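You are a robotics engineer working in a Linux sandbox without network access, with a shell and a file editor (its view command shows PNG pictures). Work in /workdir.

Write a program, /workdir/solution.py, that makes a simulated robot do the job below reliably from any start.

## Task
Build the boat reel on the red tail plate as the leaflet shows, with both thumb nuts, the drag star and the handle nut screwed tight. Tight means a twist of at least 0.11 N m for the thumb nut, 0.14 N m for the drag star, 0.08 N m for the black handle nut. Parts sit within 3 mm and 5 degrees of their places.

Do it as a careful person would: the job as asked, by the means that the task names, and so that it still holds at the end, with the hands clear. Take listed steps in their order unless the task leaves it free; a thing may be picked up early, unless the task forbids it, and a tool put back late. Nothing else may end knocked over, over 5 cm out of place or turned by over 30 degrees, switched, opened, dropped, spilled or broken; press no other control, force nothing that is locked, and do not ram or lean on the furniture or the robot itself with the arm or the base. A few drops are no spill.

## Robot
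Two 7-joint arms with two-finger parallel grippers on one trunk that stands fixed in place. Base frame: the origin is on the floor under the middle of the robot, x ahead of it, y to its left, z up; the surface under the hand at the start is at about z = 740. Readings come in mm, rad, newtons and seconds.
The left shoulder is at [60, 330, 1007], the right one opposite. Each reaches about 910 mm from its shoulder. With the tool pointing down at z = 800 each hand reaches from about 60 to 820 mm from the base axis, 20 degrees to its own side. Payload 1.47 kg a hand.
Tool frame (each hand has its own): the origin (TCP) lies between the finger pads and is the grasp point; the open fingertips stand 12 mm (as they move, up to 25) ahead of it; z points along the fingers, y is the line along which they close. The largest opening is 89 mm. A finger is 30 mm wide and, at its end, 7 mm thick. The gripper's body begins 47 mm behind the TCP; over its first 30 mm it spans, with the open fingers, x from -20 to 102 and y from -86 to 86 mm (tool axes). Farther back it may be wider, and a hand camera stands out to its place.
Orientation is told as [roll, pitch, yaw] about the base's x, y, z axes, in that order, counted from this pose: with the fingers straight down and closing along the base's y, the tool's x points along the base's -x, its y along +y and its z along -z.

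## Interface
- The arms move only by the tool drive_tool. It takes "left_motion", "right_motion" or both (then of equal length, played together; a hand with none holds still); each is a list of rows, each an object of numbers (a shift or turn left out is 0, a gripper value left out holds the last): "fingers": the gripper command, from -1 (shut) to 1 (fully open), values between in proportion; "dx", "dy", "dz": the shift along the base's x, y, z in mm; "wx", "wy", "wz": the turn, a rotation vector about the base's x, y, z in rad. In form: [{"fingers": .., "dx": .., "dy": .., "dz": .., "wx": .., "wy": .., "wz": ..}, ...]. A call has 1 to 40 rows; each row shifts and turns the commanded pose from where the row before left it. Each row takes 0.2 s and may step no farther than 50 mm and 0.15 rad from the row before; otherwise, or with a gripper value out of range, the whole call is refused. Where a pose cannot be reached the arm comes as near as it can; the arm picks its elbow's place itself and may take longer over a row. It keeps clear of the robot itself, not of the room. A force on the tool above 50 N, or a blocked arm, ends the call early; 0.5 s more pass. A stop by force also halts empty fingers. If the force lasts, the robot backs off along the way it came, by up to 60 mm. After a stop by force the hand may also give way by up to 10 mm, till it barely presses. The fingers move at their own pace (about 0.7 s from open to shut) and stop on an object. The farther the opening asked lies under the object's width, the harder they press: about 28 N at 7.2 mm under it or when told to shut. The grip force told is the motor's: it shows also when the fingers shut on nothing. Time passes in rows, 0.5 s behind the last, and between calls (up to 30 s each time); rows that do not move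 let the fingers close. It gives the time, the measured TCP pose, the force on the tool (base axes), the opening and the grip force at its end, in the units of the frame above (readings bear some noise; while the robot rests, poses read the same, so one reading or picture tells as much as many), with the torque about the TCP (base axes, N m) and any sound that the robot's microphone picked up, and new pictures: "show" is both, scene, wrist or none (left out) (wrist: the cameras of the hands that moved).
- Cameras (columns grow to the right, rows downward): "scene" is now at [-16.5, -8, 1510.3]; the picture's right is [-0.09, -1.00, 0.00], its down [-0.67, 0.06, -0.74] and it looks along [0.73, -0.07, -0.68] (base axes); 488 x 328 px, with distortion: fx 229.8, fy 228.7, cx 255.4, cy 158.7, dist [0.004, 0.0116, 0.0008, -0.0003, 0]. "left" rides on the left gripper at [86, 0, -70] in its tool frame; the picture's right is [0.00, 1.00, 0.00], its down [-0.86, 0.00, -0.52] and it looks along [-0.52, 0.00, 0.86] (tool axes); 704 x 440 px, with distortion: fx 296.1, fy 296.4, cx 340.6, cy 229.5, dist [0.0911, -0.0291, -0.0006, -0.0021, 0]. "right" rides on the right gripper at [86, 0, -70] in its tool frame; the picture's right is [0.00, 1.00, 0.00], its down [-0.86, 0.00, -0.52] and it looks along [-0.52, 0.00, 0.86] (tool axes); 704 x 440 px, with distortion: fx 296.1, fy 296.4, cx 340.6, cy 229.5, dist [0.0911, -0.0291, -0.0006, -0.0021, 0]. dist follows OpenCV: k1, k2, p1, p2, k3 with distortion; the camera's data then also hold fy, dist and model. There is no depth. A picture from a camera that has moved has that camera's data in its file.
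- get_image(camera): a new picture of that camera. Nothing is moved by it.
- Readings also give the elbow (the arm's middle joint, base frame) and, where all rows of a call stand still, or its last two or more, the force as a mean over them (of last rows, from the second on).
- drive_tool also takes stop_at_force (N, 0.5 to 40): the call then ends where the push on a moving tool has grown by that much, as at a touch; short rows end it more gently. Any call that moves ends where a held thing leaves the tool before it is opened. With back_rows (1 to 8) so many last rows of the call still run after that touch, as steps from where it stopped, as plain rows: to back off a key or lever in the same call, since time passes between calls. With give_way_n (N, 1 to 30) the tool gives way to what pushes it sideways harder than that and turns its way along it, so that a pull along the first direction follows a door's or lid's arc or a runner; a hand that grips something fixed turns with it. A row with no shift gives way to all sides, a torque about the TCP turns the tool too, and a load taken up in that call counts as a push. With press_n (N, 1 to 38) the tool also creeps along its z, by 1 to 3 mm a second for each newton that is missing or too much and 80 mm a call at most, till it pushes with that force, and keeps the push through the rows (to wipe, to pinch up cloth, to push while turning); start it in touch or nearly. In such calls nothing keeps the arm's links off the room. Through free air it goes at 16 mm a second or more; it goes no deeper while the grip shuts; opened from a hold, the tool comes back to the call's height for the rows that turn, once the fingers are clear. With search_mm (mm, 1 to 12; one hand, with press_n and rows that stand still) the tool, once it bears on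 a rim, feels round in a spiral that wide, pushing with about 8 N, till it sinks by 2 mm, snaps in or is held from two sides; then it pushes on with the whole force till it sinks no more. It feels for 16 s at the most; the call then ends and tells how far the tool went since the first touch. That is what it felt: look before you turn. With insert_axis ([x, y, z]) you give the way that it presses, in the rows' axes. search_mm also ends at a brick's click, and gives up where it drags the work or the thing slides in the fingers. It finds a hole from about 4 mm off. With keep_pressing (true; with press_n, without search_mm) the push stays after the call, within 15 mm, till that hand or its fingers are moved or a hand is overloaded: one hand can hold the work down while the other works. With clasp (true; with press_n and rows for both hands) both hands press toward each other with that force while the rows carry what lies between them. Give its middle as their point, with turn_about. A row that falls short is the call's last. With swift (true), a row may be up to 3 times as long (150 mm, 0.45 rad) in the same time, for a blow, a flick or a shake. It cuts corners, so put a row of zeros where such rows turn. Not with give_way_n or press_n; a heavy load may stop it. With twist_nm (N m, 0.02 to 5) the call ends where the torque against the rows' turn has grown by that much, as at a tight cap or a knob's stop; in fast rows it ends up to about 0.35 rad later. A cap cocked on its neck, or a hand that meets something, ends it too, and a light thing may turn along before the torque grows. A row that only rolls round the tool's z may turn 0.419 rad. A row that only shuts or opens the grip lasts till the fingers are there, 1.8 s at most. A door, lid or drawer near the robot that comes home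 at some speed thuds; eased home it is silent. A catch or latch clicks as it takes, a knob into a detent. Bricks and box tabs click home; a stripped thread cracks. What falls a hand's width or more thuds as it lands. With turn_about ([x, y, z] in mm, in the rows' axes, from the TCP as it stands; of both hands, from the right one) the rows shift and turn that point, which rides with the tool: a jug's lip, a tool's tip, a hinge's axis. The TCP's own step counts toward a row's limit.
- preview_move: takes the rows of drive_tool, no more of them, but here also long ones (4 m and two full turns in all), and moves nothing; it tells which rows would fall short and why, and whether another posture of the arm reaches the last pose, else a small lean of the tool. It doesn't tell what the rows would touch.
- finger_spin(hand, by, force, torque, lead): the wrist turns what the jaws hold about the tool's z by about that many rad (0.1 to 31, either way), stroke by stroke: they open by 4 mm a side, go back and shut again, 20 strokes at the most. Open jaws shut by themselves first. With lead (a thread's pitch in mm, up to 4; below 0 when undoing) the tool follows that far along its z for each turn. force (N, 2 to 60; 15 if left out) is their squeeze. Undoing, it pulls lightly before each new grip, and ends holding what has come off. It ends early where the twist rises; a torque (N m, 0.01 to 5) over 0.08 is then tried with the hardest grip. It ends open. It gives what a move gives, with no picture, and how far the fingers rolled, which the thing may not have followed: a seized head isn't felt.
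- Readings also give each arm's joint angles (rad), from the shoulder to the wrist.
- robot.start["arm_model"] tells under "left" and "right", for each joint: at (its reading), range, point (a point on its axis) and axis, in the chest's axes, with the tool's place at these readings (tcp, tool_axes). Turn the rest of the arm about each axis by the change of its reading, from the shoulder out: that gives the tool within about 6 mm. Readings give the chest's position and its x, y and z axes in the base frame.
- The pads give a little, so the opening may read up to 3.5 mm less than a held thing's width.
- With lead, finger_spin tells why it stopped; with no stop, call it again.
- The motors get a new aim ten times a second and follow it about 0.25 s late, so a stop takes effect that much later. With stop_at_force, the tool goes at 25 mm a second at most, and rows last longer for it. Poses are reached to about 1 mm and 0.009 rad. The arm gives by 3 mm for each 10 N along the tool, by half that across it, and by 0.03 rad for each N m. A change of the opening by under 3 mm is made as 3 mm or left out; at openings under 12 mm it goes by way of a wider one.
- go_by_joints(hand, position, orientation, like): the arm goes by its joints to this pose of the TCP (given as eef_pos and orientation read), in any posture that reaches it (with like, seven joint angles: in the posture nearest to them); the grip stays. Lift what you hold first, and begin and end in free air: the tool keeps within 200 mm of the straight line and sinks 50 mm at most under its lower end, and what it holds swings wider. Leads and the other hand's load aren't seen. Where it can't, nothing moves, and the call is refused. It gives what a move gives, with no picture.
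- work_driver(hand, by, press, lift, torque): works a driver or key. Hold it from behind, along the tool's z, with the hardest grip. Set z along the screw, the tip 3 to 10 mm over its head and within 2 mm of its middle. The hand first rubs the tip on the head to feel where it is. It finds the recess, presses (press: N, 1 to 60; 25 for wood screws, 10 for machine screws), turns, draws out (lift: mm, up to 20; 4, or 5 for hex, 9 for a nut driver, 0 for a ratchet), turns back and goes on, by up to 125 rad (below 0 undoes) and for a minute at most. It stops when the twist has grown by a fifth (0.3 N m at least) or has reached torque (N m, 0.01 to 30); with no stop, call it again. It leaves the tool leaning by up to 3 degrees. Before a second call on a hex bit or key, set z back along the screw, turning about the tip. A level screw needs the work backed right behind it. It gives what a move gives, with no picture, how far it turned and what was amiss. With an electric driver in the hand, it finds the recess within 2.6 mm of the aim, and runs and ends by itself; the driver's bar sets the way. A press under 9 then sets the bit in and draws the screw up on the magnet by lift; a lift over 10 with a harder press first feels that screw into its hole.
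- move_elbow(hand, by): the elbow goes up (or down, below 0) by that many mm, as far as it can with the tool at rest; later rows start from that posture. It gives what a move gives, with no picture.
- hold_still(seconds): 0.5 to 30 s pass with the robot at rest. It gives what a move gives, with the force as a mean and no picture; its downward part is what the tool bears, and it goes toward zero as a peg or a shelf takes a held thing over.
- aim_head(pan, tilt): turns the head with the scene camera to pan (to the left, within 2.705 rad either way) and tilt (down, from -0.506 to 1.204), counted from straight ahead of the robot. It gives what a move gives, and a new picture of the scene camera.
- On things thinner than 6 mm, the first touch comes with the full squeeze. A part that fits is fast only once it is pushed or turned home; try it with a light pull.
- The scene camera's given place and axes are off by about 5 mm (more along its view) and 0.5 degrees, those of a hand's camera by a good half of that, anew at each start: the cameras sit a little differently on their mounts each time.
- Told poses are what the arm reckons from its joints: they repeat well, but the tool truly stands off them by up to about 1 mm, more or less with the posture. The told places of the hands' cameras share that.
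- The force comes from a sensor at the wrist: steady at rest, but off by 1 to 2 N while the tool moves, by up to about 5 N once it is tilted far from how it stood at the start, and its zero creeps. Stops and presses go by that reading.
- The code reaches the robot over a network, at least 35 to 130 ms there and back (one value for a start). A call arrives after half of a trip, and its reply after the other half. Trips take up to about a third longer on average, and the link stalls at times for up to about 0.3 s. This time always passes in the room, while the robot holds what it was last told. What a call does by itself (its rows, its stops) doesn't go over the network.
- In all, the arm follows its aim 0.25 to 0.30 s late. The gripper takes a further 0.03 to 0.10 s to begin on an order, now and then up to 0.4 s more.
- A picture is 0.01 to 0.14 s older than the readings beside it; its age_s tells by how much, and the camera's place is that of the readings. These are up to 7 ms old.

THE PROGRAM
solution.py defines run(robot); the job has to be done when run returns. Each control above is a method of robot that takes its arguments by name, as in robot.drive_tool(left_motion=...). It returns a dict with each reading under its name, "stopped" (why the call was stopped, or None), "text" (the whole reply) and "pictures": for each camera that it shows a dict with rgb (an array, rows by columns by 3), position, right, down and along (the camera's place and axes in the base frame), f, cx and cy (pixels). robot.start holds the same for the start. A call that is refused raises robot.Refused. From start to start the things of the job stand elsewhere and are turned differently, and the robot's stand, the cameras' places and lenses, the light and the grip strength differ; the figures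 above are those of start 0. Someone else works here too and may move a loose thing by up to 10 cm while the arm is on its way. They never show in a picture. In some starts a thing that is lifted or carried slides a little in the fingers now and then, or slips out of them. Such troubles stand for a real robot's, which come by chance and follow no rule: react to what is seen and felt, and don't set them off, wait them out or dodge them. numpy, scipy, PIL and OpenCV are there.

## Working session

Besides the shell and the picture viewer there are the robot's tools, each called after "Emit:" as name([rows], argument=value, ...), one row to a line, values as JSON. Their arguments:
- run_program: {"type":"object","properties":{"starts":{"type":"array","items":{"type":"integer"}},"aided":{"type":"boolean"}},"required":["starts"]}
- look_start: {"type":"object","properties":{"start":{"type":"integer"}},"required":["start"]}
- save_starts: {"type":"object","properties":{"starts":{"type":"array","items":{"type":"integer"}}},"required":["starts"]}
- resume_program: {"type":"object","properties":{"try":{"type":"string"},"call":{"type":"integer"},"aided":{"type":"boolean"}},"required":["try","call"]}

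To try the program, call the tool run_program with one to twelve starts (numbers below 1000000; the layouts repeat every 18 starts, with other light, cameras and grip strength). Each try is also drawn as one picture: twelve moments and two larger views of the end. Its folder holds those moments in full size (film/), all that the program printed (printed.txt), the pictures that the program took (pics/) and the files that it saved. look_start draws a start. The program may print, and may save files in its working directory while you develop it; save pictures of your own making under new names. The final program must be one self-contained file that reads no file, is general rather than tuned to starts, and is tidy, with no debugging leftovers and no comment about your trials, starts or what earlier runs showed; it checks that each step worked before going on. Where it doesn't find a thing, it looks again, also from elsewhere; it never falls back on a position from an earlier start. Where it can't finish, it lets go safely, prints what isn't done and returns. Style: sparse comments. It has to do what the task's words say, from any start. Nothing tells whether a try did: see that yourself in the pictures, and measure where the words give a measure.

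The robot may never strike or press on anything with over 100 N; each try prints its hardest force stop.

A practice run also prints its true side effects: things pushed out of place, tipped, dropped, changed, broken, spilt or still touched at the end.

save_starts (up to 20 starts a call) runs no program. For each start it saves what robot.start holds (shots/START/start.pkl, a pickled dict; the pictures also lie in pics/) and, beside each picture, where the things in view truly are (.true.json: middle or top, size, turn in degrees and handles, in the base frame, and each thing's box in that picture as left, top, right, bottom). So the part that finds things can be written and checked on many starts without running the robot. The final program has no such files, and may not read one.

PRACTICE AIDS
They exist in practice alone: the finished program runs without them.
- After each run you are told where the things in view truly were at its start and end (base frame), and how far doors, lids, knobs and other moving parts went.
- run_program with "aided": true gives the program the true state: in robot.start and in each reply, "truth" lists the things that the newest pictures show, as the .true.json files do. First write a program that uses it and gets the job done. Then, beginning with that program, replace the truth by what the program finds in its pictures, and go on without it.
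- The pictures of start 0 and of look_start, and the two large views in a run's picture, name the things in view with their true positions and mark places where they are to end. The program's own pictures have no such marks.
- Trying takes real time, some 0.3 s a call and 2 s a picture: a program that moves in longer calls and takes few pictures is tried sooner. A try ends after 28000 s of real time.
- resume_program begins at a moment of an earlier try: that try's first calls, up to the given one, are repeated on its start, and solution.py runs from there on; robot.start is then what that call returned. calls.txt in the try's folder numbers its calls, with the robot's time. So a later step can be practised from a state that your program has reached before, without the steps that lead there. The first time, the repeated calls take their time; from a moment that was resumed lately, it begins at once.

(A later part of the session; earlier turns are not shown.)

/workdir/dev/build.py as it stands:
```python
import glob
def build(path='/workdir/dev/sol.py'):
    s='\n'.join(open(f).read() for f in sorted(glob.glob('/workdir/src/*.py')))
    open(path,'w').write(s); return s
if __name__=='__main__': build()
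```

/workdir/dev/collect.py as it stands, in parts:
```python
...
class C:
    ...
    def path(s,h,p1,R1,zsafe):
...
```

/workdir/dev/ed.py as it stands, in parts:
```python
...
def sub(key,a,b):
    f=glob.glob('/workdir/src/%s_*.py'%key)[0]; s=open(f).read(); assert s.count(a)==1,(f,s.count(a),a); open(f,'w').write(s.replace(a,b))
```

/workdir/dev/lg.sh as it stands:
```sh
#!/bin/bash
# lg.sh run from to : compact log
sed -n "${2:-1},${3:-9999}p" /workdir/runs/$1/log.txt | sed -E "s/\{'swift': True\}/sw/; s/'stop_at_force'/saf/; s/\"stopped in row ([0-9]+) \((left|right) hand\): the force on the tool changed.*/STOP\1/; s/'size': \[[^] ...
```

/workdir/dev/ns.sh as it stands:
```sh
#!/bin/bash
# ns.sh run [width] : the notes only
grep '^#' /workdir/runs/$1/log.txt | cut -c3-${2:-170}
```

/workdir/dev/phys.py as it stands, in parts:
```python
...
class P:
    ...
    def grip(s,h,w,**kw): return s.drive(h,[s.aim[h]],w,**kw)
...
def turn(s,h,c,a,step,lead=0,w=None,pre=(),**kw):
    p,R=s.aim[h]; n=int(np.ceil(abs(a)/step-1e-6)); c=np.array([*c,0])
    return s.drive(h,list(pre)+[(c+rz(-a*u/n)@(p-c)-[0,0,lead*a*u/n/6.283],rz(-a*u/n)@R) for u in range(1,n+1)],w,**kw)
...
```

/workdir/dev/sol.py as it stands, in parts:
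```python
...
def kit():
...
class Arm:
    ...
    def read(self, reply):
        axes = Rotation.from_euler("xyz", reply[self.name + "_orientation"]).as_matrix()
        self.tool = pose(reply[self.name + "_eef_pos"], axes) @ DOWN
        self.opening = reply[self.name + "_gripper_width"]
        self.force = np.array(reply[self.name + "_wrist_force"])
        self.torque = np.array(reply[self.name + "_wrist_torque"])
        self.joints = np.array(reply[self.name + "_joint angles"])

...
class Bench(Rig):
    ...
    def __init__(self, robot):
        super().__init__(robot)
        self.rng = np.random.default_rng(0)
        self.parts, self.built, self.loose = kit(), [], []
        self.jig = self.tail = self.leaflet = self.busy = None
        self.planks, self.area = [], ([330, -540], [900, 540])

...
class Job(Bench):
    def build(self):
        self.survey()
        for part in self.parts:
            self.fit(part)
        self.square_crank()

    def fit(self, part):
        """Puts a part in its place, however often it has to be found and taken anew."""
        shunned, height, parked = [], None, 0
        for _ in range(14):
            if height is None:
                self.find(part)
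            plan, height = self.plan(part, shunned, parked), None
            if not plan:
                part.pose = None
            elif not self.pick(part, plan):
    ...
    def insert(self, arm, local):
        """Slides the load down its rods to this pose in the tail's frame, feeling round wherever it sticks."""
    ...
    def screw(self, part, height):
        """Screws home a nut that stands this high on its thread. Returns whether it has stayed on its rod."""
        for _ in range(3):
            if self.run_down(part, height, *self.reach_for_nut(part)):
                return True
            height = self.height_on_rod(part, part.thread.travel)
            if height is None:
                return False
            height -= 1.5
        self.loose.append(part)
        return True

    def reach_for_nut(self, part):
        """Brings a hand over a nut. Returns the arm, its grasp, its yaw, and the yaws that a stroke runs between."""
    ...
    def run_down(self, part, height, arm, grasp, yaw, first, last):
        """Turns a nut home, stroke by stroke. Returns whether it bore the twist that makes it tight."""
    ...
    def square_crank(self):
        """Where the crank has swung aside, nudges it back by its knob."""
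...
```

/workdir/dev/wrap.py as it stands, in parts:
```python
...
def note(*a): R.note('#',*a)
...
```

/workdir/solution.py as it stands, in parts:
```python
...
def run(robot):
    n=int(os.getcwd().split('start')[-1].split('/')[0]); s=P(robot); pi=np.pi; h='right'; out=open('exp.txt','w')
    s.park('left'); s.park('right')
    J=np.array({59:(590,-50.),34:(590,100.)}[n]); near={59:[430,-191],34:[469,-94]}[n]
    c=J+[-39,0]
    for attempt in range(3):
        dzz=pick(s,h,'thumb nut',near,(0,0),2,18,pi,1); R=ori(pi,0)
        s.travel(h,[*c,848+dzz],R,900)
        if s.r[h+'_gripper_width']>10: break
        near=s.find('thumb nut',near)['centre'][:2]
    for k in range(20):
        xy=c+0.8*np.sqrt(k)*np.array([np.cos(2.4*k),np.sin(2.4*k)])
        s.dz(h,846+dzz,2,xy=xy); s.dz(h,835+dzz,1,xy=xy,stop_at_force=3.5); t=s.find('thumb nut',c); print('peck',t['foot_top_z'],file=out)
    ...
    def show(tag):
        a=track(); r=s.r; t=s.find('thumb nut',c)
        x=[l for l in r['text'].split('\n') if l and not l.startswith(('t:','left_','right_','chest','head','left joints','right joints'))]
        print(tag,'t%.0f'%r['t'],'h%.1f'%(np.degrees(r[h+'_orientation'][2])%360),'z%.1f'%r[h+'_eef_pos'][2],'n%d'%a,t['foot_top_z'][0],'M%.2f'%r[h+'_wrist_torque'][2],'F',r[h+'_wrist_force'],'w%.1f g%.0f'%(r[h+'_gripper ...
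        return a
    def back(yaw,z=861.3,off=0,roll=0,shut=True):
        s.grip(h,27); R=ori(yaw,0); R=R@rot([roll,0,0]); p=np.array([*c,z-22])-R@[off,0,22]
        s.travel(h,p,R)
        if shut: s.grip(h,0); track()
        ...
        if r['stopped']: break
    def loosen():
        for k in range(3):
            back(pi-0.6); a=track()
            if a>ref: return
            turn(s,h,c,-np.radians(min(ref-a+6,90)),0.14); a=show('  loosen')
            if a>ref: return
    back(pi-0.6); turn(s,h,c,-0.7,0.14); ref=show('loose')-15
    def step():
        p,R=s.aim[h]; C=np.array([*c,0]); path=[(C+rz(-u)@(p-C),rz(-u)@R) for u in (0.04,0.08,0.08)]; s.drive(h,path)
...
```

```bash
cd /workdir; n=$(grep -n "FIT side cover" runs/022_start57/log.txt | cut -d: -f1); dev/lg.sh 022_start57 $((n+12)) $((n+100)) 150 | sed -E 's/side_cover +//; s/\{saf: /{/' | grep -v "^#"
```

```text
168 479.4 r[691.6 -28.2 930.7|0 0.178 2.349] F[-0.1 0.4 -0.2] M[-0.07 -0.02 0.02] w24.8 g28 
169 480.2 r[692.8 -28.5 929.7|0 0.178 2.349] F[0.0 -0.1 -0.4] M[0.00 -0.01 0.03] w24.8 g28 
170 488.8 {3.5} r[692.8 -28.3 882.0|0 0.173 2.347] F[0.1 -0.1 -0.2] M[0.02 0.01 0.03] w24.8 g28 
171 490.9 {3.5} r[693.2 -28.0 877.5|0 0.173 2.347] F[0.0 -0.1 1.0] M[0.00 -0.01 0.03] w24.8 g28 [STOP7
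172 491.9 r[691.7 -27.7 879.9|0 0.173 2.347] F[-0.1 0.1 0.0] M[-0.01 -0.01 0.03] w24.8 g28 
173 493.4 r[691.4 -27.2 879.4|0 0.176 2.365] F[1.2 -0.4 -0.3] M[0.00 -0.05 -0.01] w24.8 g28 
174 495.5 {5} r[691.3 -26.5 877.5|0 0.176 2.367] F[0.0 -0.1 1.0] M[0.02 -0.02 0.03] w24.8 g28 [STOP7
175 496.5 r[691.4 -27.6 879.4|0 0.176 2.375] F[0.6 -0.2 -0.4] M[-0.02 -0.03 0.00] w24.8 g28 
176 497.3 r[691.5 -28.3 879.4|0 0.176 2.332] F[0.1 0.1 -0.1] M[-0.02 0.01 0.02] w24.8 g28 
177 499.4 {6} r[692.0 -27.9 877.3|0 0.178 2.332] F[-0.3 0.0 1.4] M[0.01 -0.03 0.03] w24.8 g28 [STOP8
178 500.5 r[691.4 -29.6 878.9|0 0.171 2.323] F[-0.1 0.0 -0.4] M[0.00 -0.04 0.02] w24.8 g28 
179 501.3 r[692.2 -27.2 879.5|0 0.173 2.345] F[-0.3 0.1 -0.7] M[-0.03 -0.05 0.03] w24.8 g28 
180 503.4 {7} r[693.0 -27.0 877.5|0 0.171 2.345] F[-0.4 0.0 0.9] M[-0.02 -0.03 0.03] w24.8 g28 [STOP8
181 504.4 r[692.9 -27.4 879.2|0 0.173 2.345] F[-0.2 0.0 -0.3] M[-0.01 -0.03 0.02] w24.8 g28 
182 505.2 r[691.6 -28.9 879.8|0 0.171 2.391] F[1.9 -0.3 -0.7] M[0.04 -0.10 -0.01] w24.8 g28 
183 507.6 {8} r[691.5 -27.7 877.1|0 0.169 2.395] F[-0.1 -0.3 1.7] M[-0.02 0.00 0.02] w24.8 g27 [STOP9
184 508.6 r[690.8 -28.8 879.3|0 0.181 2.386] F[1.5 -0.6 0.1] M[-0.01 -0.10 -0.03] w24.8 g28 
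185 509.6 r[691.1 -28.8 879.1|0 0.182 2.305] F[-0.3 0.3 -0.4] M[-0.05 -0.08 0.04] w24.8 g28 
186 512.0 {8} r[691.5 -28.6 877.0|0 0.181 2.306] F[0.0 -0.1 -0.1] M[0.01 -0.01 0.03] w24.8 g28 [STOP9
187 513.0 r[690.9 -28.5 879.4|0 0.176 2.307] F[-0.1 -0.1 -0.3] M[0.01 -0.02 0.03] w24.8 g28 
188 513.9 r[690.9 -28.4 879.6|0 0.176 2.342] F[0.2 0.0 -0.3] M[0.00 0.01 0.03] w24.8 g28 
189 516.4 {8} r[691.2 -27.3 877.0|0 0.176 2.342] F[-0.1 -0.2 1.2] M[0.02 -0.01 0.03] w24.8 g28 [STOP10
190 517.4 r[690.5 -28.6 878.6|0 0.171 2.354] F[-0.1 -0.1 -0.3] M[0.01 -0.02 0.03] w24.8 g28 
191 518.3 r[692.0 -29.7 879.3|0 0.171 2.372] F[0.0 0.2 0.1] M[-0.02 -0.02 0.03] w24.8 g28 
192 520.6 {8} r[692.4 -29.7 877.5|0 0.171 2.372] F[-0.3 -0.4 1.4] M[0.02 0.00 0.03] w24.8 g28 [STOP9
193 521.6 r[691.4 -28.8 880.1|0 0.173 2.372] F[1.3 -0.4 0.1] M[0.01 -0.05 -0.02] w24.8 g28 
194 522.6 r[691.3 -27.2 879.3|0 0.173 2.330] F[0.0 0.2 -0.3] M[-0.04 -0.01 0.03] w24.8 g28 
195 525.0 {8} r[691.4 -26.8 877.0|0 0.173 2.330] F[-0.3 0.4 0.5] M[-0.01 -0.04 0.03] w24.8 g28 [STOP9
196 525.9 r[692.4 -28.5 879.4|0 0.173 2.330] F[-0.1 0.0 0.1] M[-0.01 -0.03 0.03] w24.8 g28 
197 526.8 r[690.2 -28.9 879.1|0 0.173 2.347] F[0.3 0.3 -0.1] M[-0.04 -0.04 0.01] w24.8 g28 
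198 529.3 {8} r[690.6 -28.5 877.6|0 0.173 2.347] F[0.3 0.0 1.4] M[0.02 -0.02 0.02] w24.8 g28 [STOP10
199 530.3 r[690.6 -28.8 879.9|0 0.178 2.349] F[0.0 0.0 -0.1] M[-0.01 -0.01 0.02] w24.8 g28 
200 531.2 r[692.8 -28.9 879.9|0 0.178 2.395] F[-0.3 -0.1 0.1] M[0.01 -0.05 0.04] w24.8 g28 
201 533.5 {8} r[692.5 -28.7 877.3|0 0.180 2.395] F[-0.1 -0.1 -0.1] M[0.01 -0.02 0.03] w24.8 g28 [STOP9
202 534.5 r[692.6 -28.9 879.3|0 0.173 2.393] F[-0.1 0.0 -0.1] M[0.00 -0.03 0.04] w24.8 g28 
203 535.5 r[691.3 -27.5 879.6|0 0.175 2.306] F[0.0 0.0 0.2] M[0.00 -0.01 0.03] w24.8 g28 
204 538.2 {8} r[691.6 -26.6 876.6|0 0.175 2.307] F[-0.3 0.2 1.4] M[0.03 -0.03 0.04] w24.8 g28 [STOP11
205 539.2 r[690.6 -27.5 879.2|0 0.175 2.299] F[0.0 0.1 0.2] M[-0.02 0.00 0.02] w24.8 g28 
206 540.1 r[690.4 -30.3 878.9|0 0.175 2.342] F[0.1 -0.1 -0.2] M[0.00 0.00 0.03] w24.8 g28 
207 542.6 {8} r[691.5 -30.3 877.1|0 0.174 2.340] F[-0.1 -0.3 1.3] M[0.02 0.00 0.03] w24.8 g28 [STOP9
208 543.6 r[690.6 -29.7 878.9|0 0.176 2.348] F[2.2 -0.5 -0.7] M[-0.03 -0.11 -0.05] w24.8 g28 
209 544.4 r[691.4 -29.5 879.0|0 0.178 2.372] F[2.2 -0.4 0.0] M[-0.03 -0.12 -0.05] w24.8 g28 
210 546.9 {8} r[691.9 -29.0 876.9|0 0.174 2.374] F[0.1 -0.1 1.4] M[-0.01 -0.02 0.02] w24.8 g28 [STOP10
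211 547.9 r[692.0 -30.3 878.4|0 0.175 2.374] F[1.0 -0.1 -0.5] M[-0.01 -0.08 0.00] w24.8 g28 
212 548.7 r[690.5 -29.5 878.9|0.010 0.171 2.328] F[1.1 0.2 0.1] M[0.04 -0.11 0.01] w24.8 g28 
213 551.1 {8} r[691.3 -29.4 877.1|0 0.171 2.328] F[0.0 -0.5 1.0] M[0.04 -0.02 0.04] w24.8 g28 [STOP9
214 552.0 r[690.5 -30.1 878.6|0 0.178 2.328] F[0.1 0.0 -0.3] M[-0.01 0.00 0.03] w24.8 g28 
215 552.9 r[691.6 -30.3 879.2|0 0.178 2.346] F[-0.1 -0.1 0.0] M[0.02 -0.02 0.03] w24.8 g28 
216 555.4 {8} r[691.9 -30.1 877.1|0 0.178 2.346] F[-0.2 -0.1 1.3] M[-0.02 -0.02 0.03] w24.8 g28 [STOP10
217 556.4 r[691.0 -30.5 878.9|0 0.178 2.346] F[0.2 -0.2 0.0] M[0.00 -0.02 0.02] w24.8 g28 
218 557.2 r[692.1 -29.1 879.1|0 0.173 2.393] F[1.1 0.4 0.0] M[-0.07 -0.06 -0.01] w24.8 g28 
219 559.9 {8} r[692.6 -28.9 876.8|0 0.174 2.393] F[-0.3 -0.2 1.5] M[0.00 0.01 0.03] w24.8 g28 [STOP10
220 560.9 r[692.4 -28.9 879.1|0 0.173 2.396] F[0.2 0.0 0.1] M[0.00 0.01 0.03] w24.8 g28 
221 561.8 r[689.9 -30.5 879.1|0 0.175 2.304] F[-0.2 0.0 -0.1] M[-0.01 -0.03 0.04] w24.8 g28 
222 564.3 {8} r[690.3 -29.7 877.0|0 0.173 2.304] F[-0.2 -0.3 1.6] M[0.02 -0.02 0.03] w24.8 g28 [STOP9
223 565.3 r[689.9 -30.6 878.6|0.011 0.173 2.306] F[-0.1 0.0 -0.3] M[0.00 -0.04 0.03] w24.8 g28 
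224 566.1 r[692.3 -30.6 878.7|0.010 0.173 2.351] F[0.2 0.0 0.0] M[0.01 0.02 0.02] w24.8 g27 
225 568.6 {8} r[693.4 -30.3 876.8|0 0.173 2.349] F[0.2 0.0 1.0] M[0.00 -0.01 0.02] w24.8 g28 [STOP10
226 569.5 r[692.2 -31.3 879.0|0 0.173 2.349] F[-0.1 0.0 -0.2] M[-0.01 -0.02 0.02] w24.8 g28 
227 570.3 r[691.1 -29.2 879.1|0 0.180 2.369] F[2.0 -0.6 -0.1] M[0.01 -0.13 -0.04] w24.8 g28 
228 572.8 {8} r[690.7 -28.1 876.6|0 0.178 2.372] F[0.0 -0.4 1.5] M[0.01 -0.04 0.03] w24.8 g28 [STOP10
229 573.8 r[691.1 -29.3 878.6|0 0.173 2.372] F[0.7 -0.1 -0.4] M[-0.05 -0.06 0.00] w24.8 g28 
230 577.6 r[691.2 -28.8 940.9|0 0.173 2.368] F[-0.1 0.0 -0.4] M[-0.01 -0.02 0.02] w24.8 g28 
231 582.4 sw r[466.9 20.0 813.2|0 0.175 -1.570] F[-0.1 0.2 -0.4] M[-0.02 -0.04 0.02] w24.8 g28 
232 583.2 r[469.0 19.5 813.3|0 0.175 -1.572] F[0.2 0.2 -0.4] M[-0.02 0.01 0.03] w24.8 g28 
```

```bash
cd /workdir; cat dev/ed.py; python3 - <<'EOF'
import sys; sys.path.insert(0,'dev')
from ed import sub
sub('h','''            self.fit(part)
        self.square_crank()
''','''            self.fit(part)
            if part.thread and self.built[-2].shape is part.shape:
                self.check_tight(self.built[-2])
        self.square_crank()

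    def check_tight(self, nut):
        """Goes over a nut once more, since tightening its twin may have eased it."""
        self.built.remove(nut)
        if self.screw(nut, 0):
            return self.built.append(nut)
        self.fit(nut)
''')
sub('h','''            if self.run_down(part, height, *self.reach_for_nut(part)):
                return True
''','''            if self.run_down(part, height, *self.reach_for_nut(part)):
                self.loose.discard(part)
                return True
''')
sub('h','self.loose.append(part)','self.loose.add(part)')
sub('g','kit(), [], []','kit(), [], set()')
EOF
cat >> dev/wrap.py <<'EOF'
def probe():
    g=Job.fit
    def fit(j,p):
        if p.name=='drag star' and not j.__dict__.get('probed'):
            j.probed=True; note('PROBE second nut'); j.check_tight(j.parts[11]); note('PROBE first nut'); j.check_tight(j.parts[10])
        return g(j,p)
    Job.fit=fit
EOF
python3 dev/build.py; printf "import sys; sys.path.insert(0,'/workdir/dev')\nimport wrap\nwrap.probe()\ndef run(robot): wrap.main(robot)\n" > solution.py; python3 -c "import solution"
```

```text
import glob
def sub(key,a,b):
    f=glob.glob('/workdir/src/%s_*.py'%key)[0]; s=open(f).read(); assert s.count(a)==1,(f,s.count(a),a); open(f,'w').write(s.replace(a,b))
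```

Emit:
run_program(starts=[68,59], aided=true)

```text
start 68: the program ran to its end; ended at 1538 s after 711 calls; force stops 0; side effects: none; picture: runs/024_start68/film.png
truly, at the start (base frame, mm): yellow spool middle [461.0, 114.0, 761.0], turned -10.0 degrees; frame pillar middle [682.0, 142.0, 774.0], turned 163.0 degrees; frame pillar middle [656.0, 348.0, 762.0], turned 55.0 degrees; reel foot middle [550.0, 359.0, 762.0], turned -2.0 degrees; bridge plate middle [656.0, 270.0, 794.0], turned -90.0 degrees; steel pinion middle [740.0, 229.0, 746.0], turned -19.0 degrees; brass main gear middle [746.0, 129.0, 744.0], turned 162.0 degrees; black drag washer middle [542.0, -190.0, 760.0], turned -90.0 degrees; brass spacer middle [482.0, -322.0, 749.0], turned -93.0 degrees; red side cover middle [654.0, -217.0, 767.0], turned -90.0 degrees; crank handle middle [645.0, -395.0, 769.0], turned -90.0 degrees; thumb nut middle [481.0, -109.0, 745.0], turned -135.0 degrees; thumb nut middle [753.0, -294.0, 745.0], turned 166.0 degrees; drag star middle [726.0, -39.0, 744.0], turned -128.0 degrees; black handle nut middle [544.0, -452.0, 748.0], turned -143.0 degrees; tail plate middle [590.0, -56.0, 797.0], turned -90.0 degrees
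truly, at the end (base frame, mm): reel foot middle [592.0, -13.0, 788.0], turned -92.0 degrees; bridge plate middle [591.0, -49.0, 844.0], turned -91.0 degrees; brass spacer middle [591.0, -73.0, 836.0], turned -168.0 degrees; red side cover middle [591.0, -49.0, 829.0], turned -91.0 degrees; crank handle middle [579.0, -72.0, 876.0], turned -92.0 degrees; thumb nut middle [630.0, -51.0, 839.0], turned 128.0 degrees; thumb nut middle [552.0, -49.0, 839.0], turned 139.0 degrees; drag star middle [590.0, -75.0, 851.0], turned -99.0 degrees; black handle nut middle [590.0, -73.0, 877.0], turned 68.0 degrees; drive board middle [610.0, -295.0, 751.0], turned -90.0 degrees; frame board middle [610.0, 195.0, 758.0], turned -90.0 degrees
The reel is built.

start 59: the program ran to its end; ended at 1475 s after 690 calls; force stops 0; side effects: none; picture: runs/024_start59/film.png
truly, at the start (base frame, mm): yellow spool middle [489.0, 335.0, 768.0], turned -134.0 degrees; frame pillar middle [488.0, 144.0, 762.0], turned -88.0 degrees; frame pillar middle [695.0, 87.0, 774.0], turned -76.0 degrees; reel foot middle [479.0, 203.0, 762.0], turned 41.0 degrees; bridge plate middle [656.0, 270.0, 794.0], turned -90.0 degrees; steel pinion middle [691.0, -23.0, 746.0], turned 121.0 degrees; brass main gear middle [744.0, 14.0, 744.0], turned -65.0 degrees; black drag washer middle [542.0, -190.0, 760.0], turned -90.0 degrees; brass spacer middle [599.0, -444.0, 755.0], turned 98.0 degrees; red side cover middle [629.0, -217.0, 767.0], turned 1.0 degrees; crank handle middle [645.0, -395.0, 769.0], turned -90.0 degrees; thumb nut middle [430.0, -191.0, 745.0], turned 89.0 degrees; thumb nut middle [669.0, -469.0, 745.0], turned 21.0 degrees; drag star middle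 [704.0, -324.0, 756.0], turned 21.0 degrees; black handle nut middle [498.0, -376.0, 748.0], turned -54.0 degrees; frame board middle [610.0, 195.0, 758.0], turned -90.0 degrees
truly, at the end (base frame, mm): yellow spool middle [590.0, -49.0, 787.0], turned 88.0 degrees; frame pillar middle [551.0, -48.0, 788.0], turned -79.0 degrees; frame pillar middle [629.0, -50.0, 788.0], turned -113.0 degrees; reel foot middle [590.0, -12.0, 788.0], turned -90.0 degrees; bridge plate middle [590.0, -49.0, 844.0], turned -90.0 degrees; brass spacer middle [590.0, -72.0, 836.0], turned 174.0 degrees; red side cover middle [590.0, -48.0, 829.0], turned -91.0 degrees; crank handle middle [579.0, -72.0, 876.0], turned -92.0 degrees; thumb nut middle [629.0, -49.0, 839.0], turned 122.0 degrees; thumb nut middle [551.0, -49.0, 839.0], turned 104.0 degrees; drag star middle [589.0, -71.0, 851.0], turned 116.0 degrees; black handle nut middle [590.0, -73.0, 877.0], turned -35.0 degrees; drive board middle [610.0, -295.0, 751.0], turned -90.0 degrees; frame board middle [610.0, 195.0, 758.0], turned -90.0 degrees
The reel is built.
```

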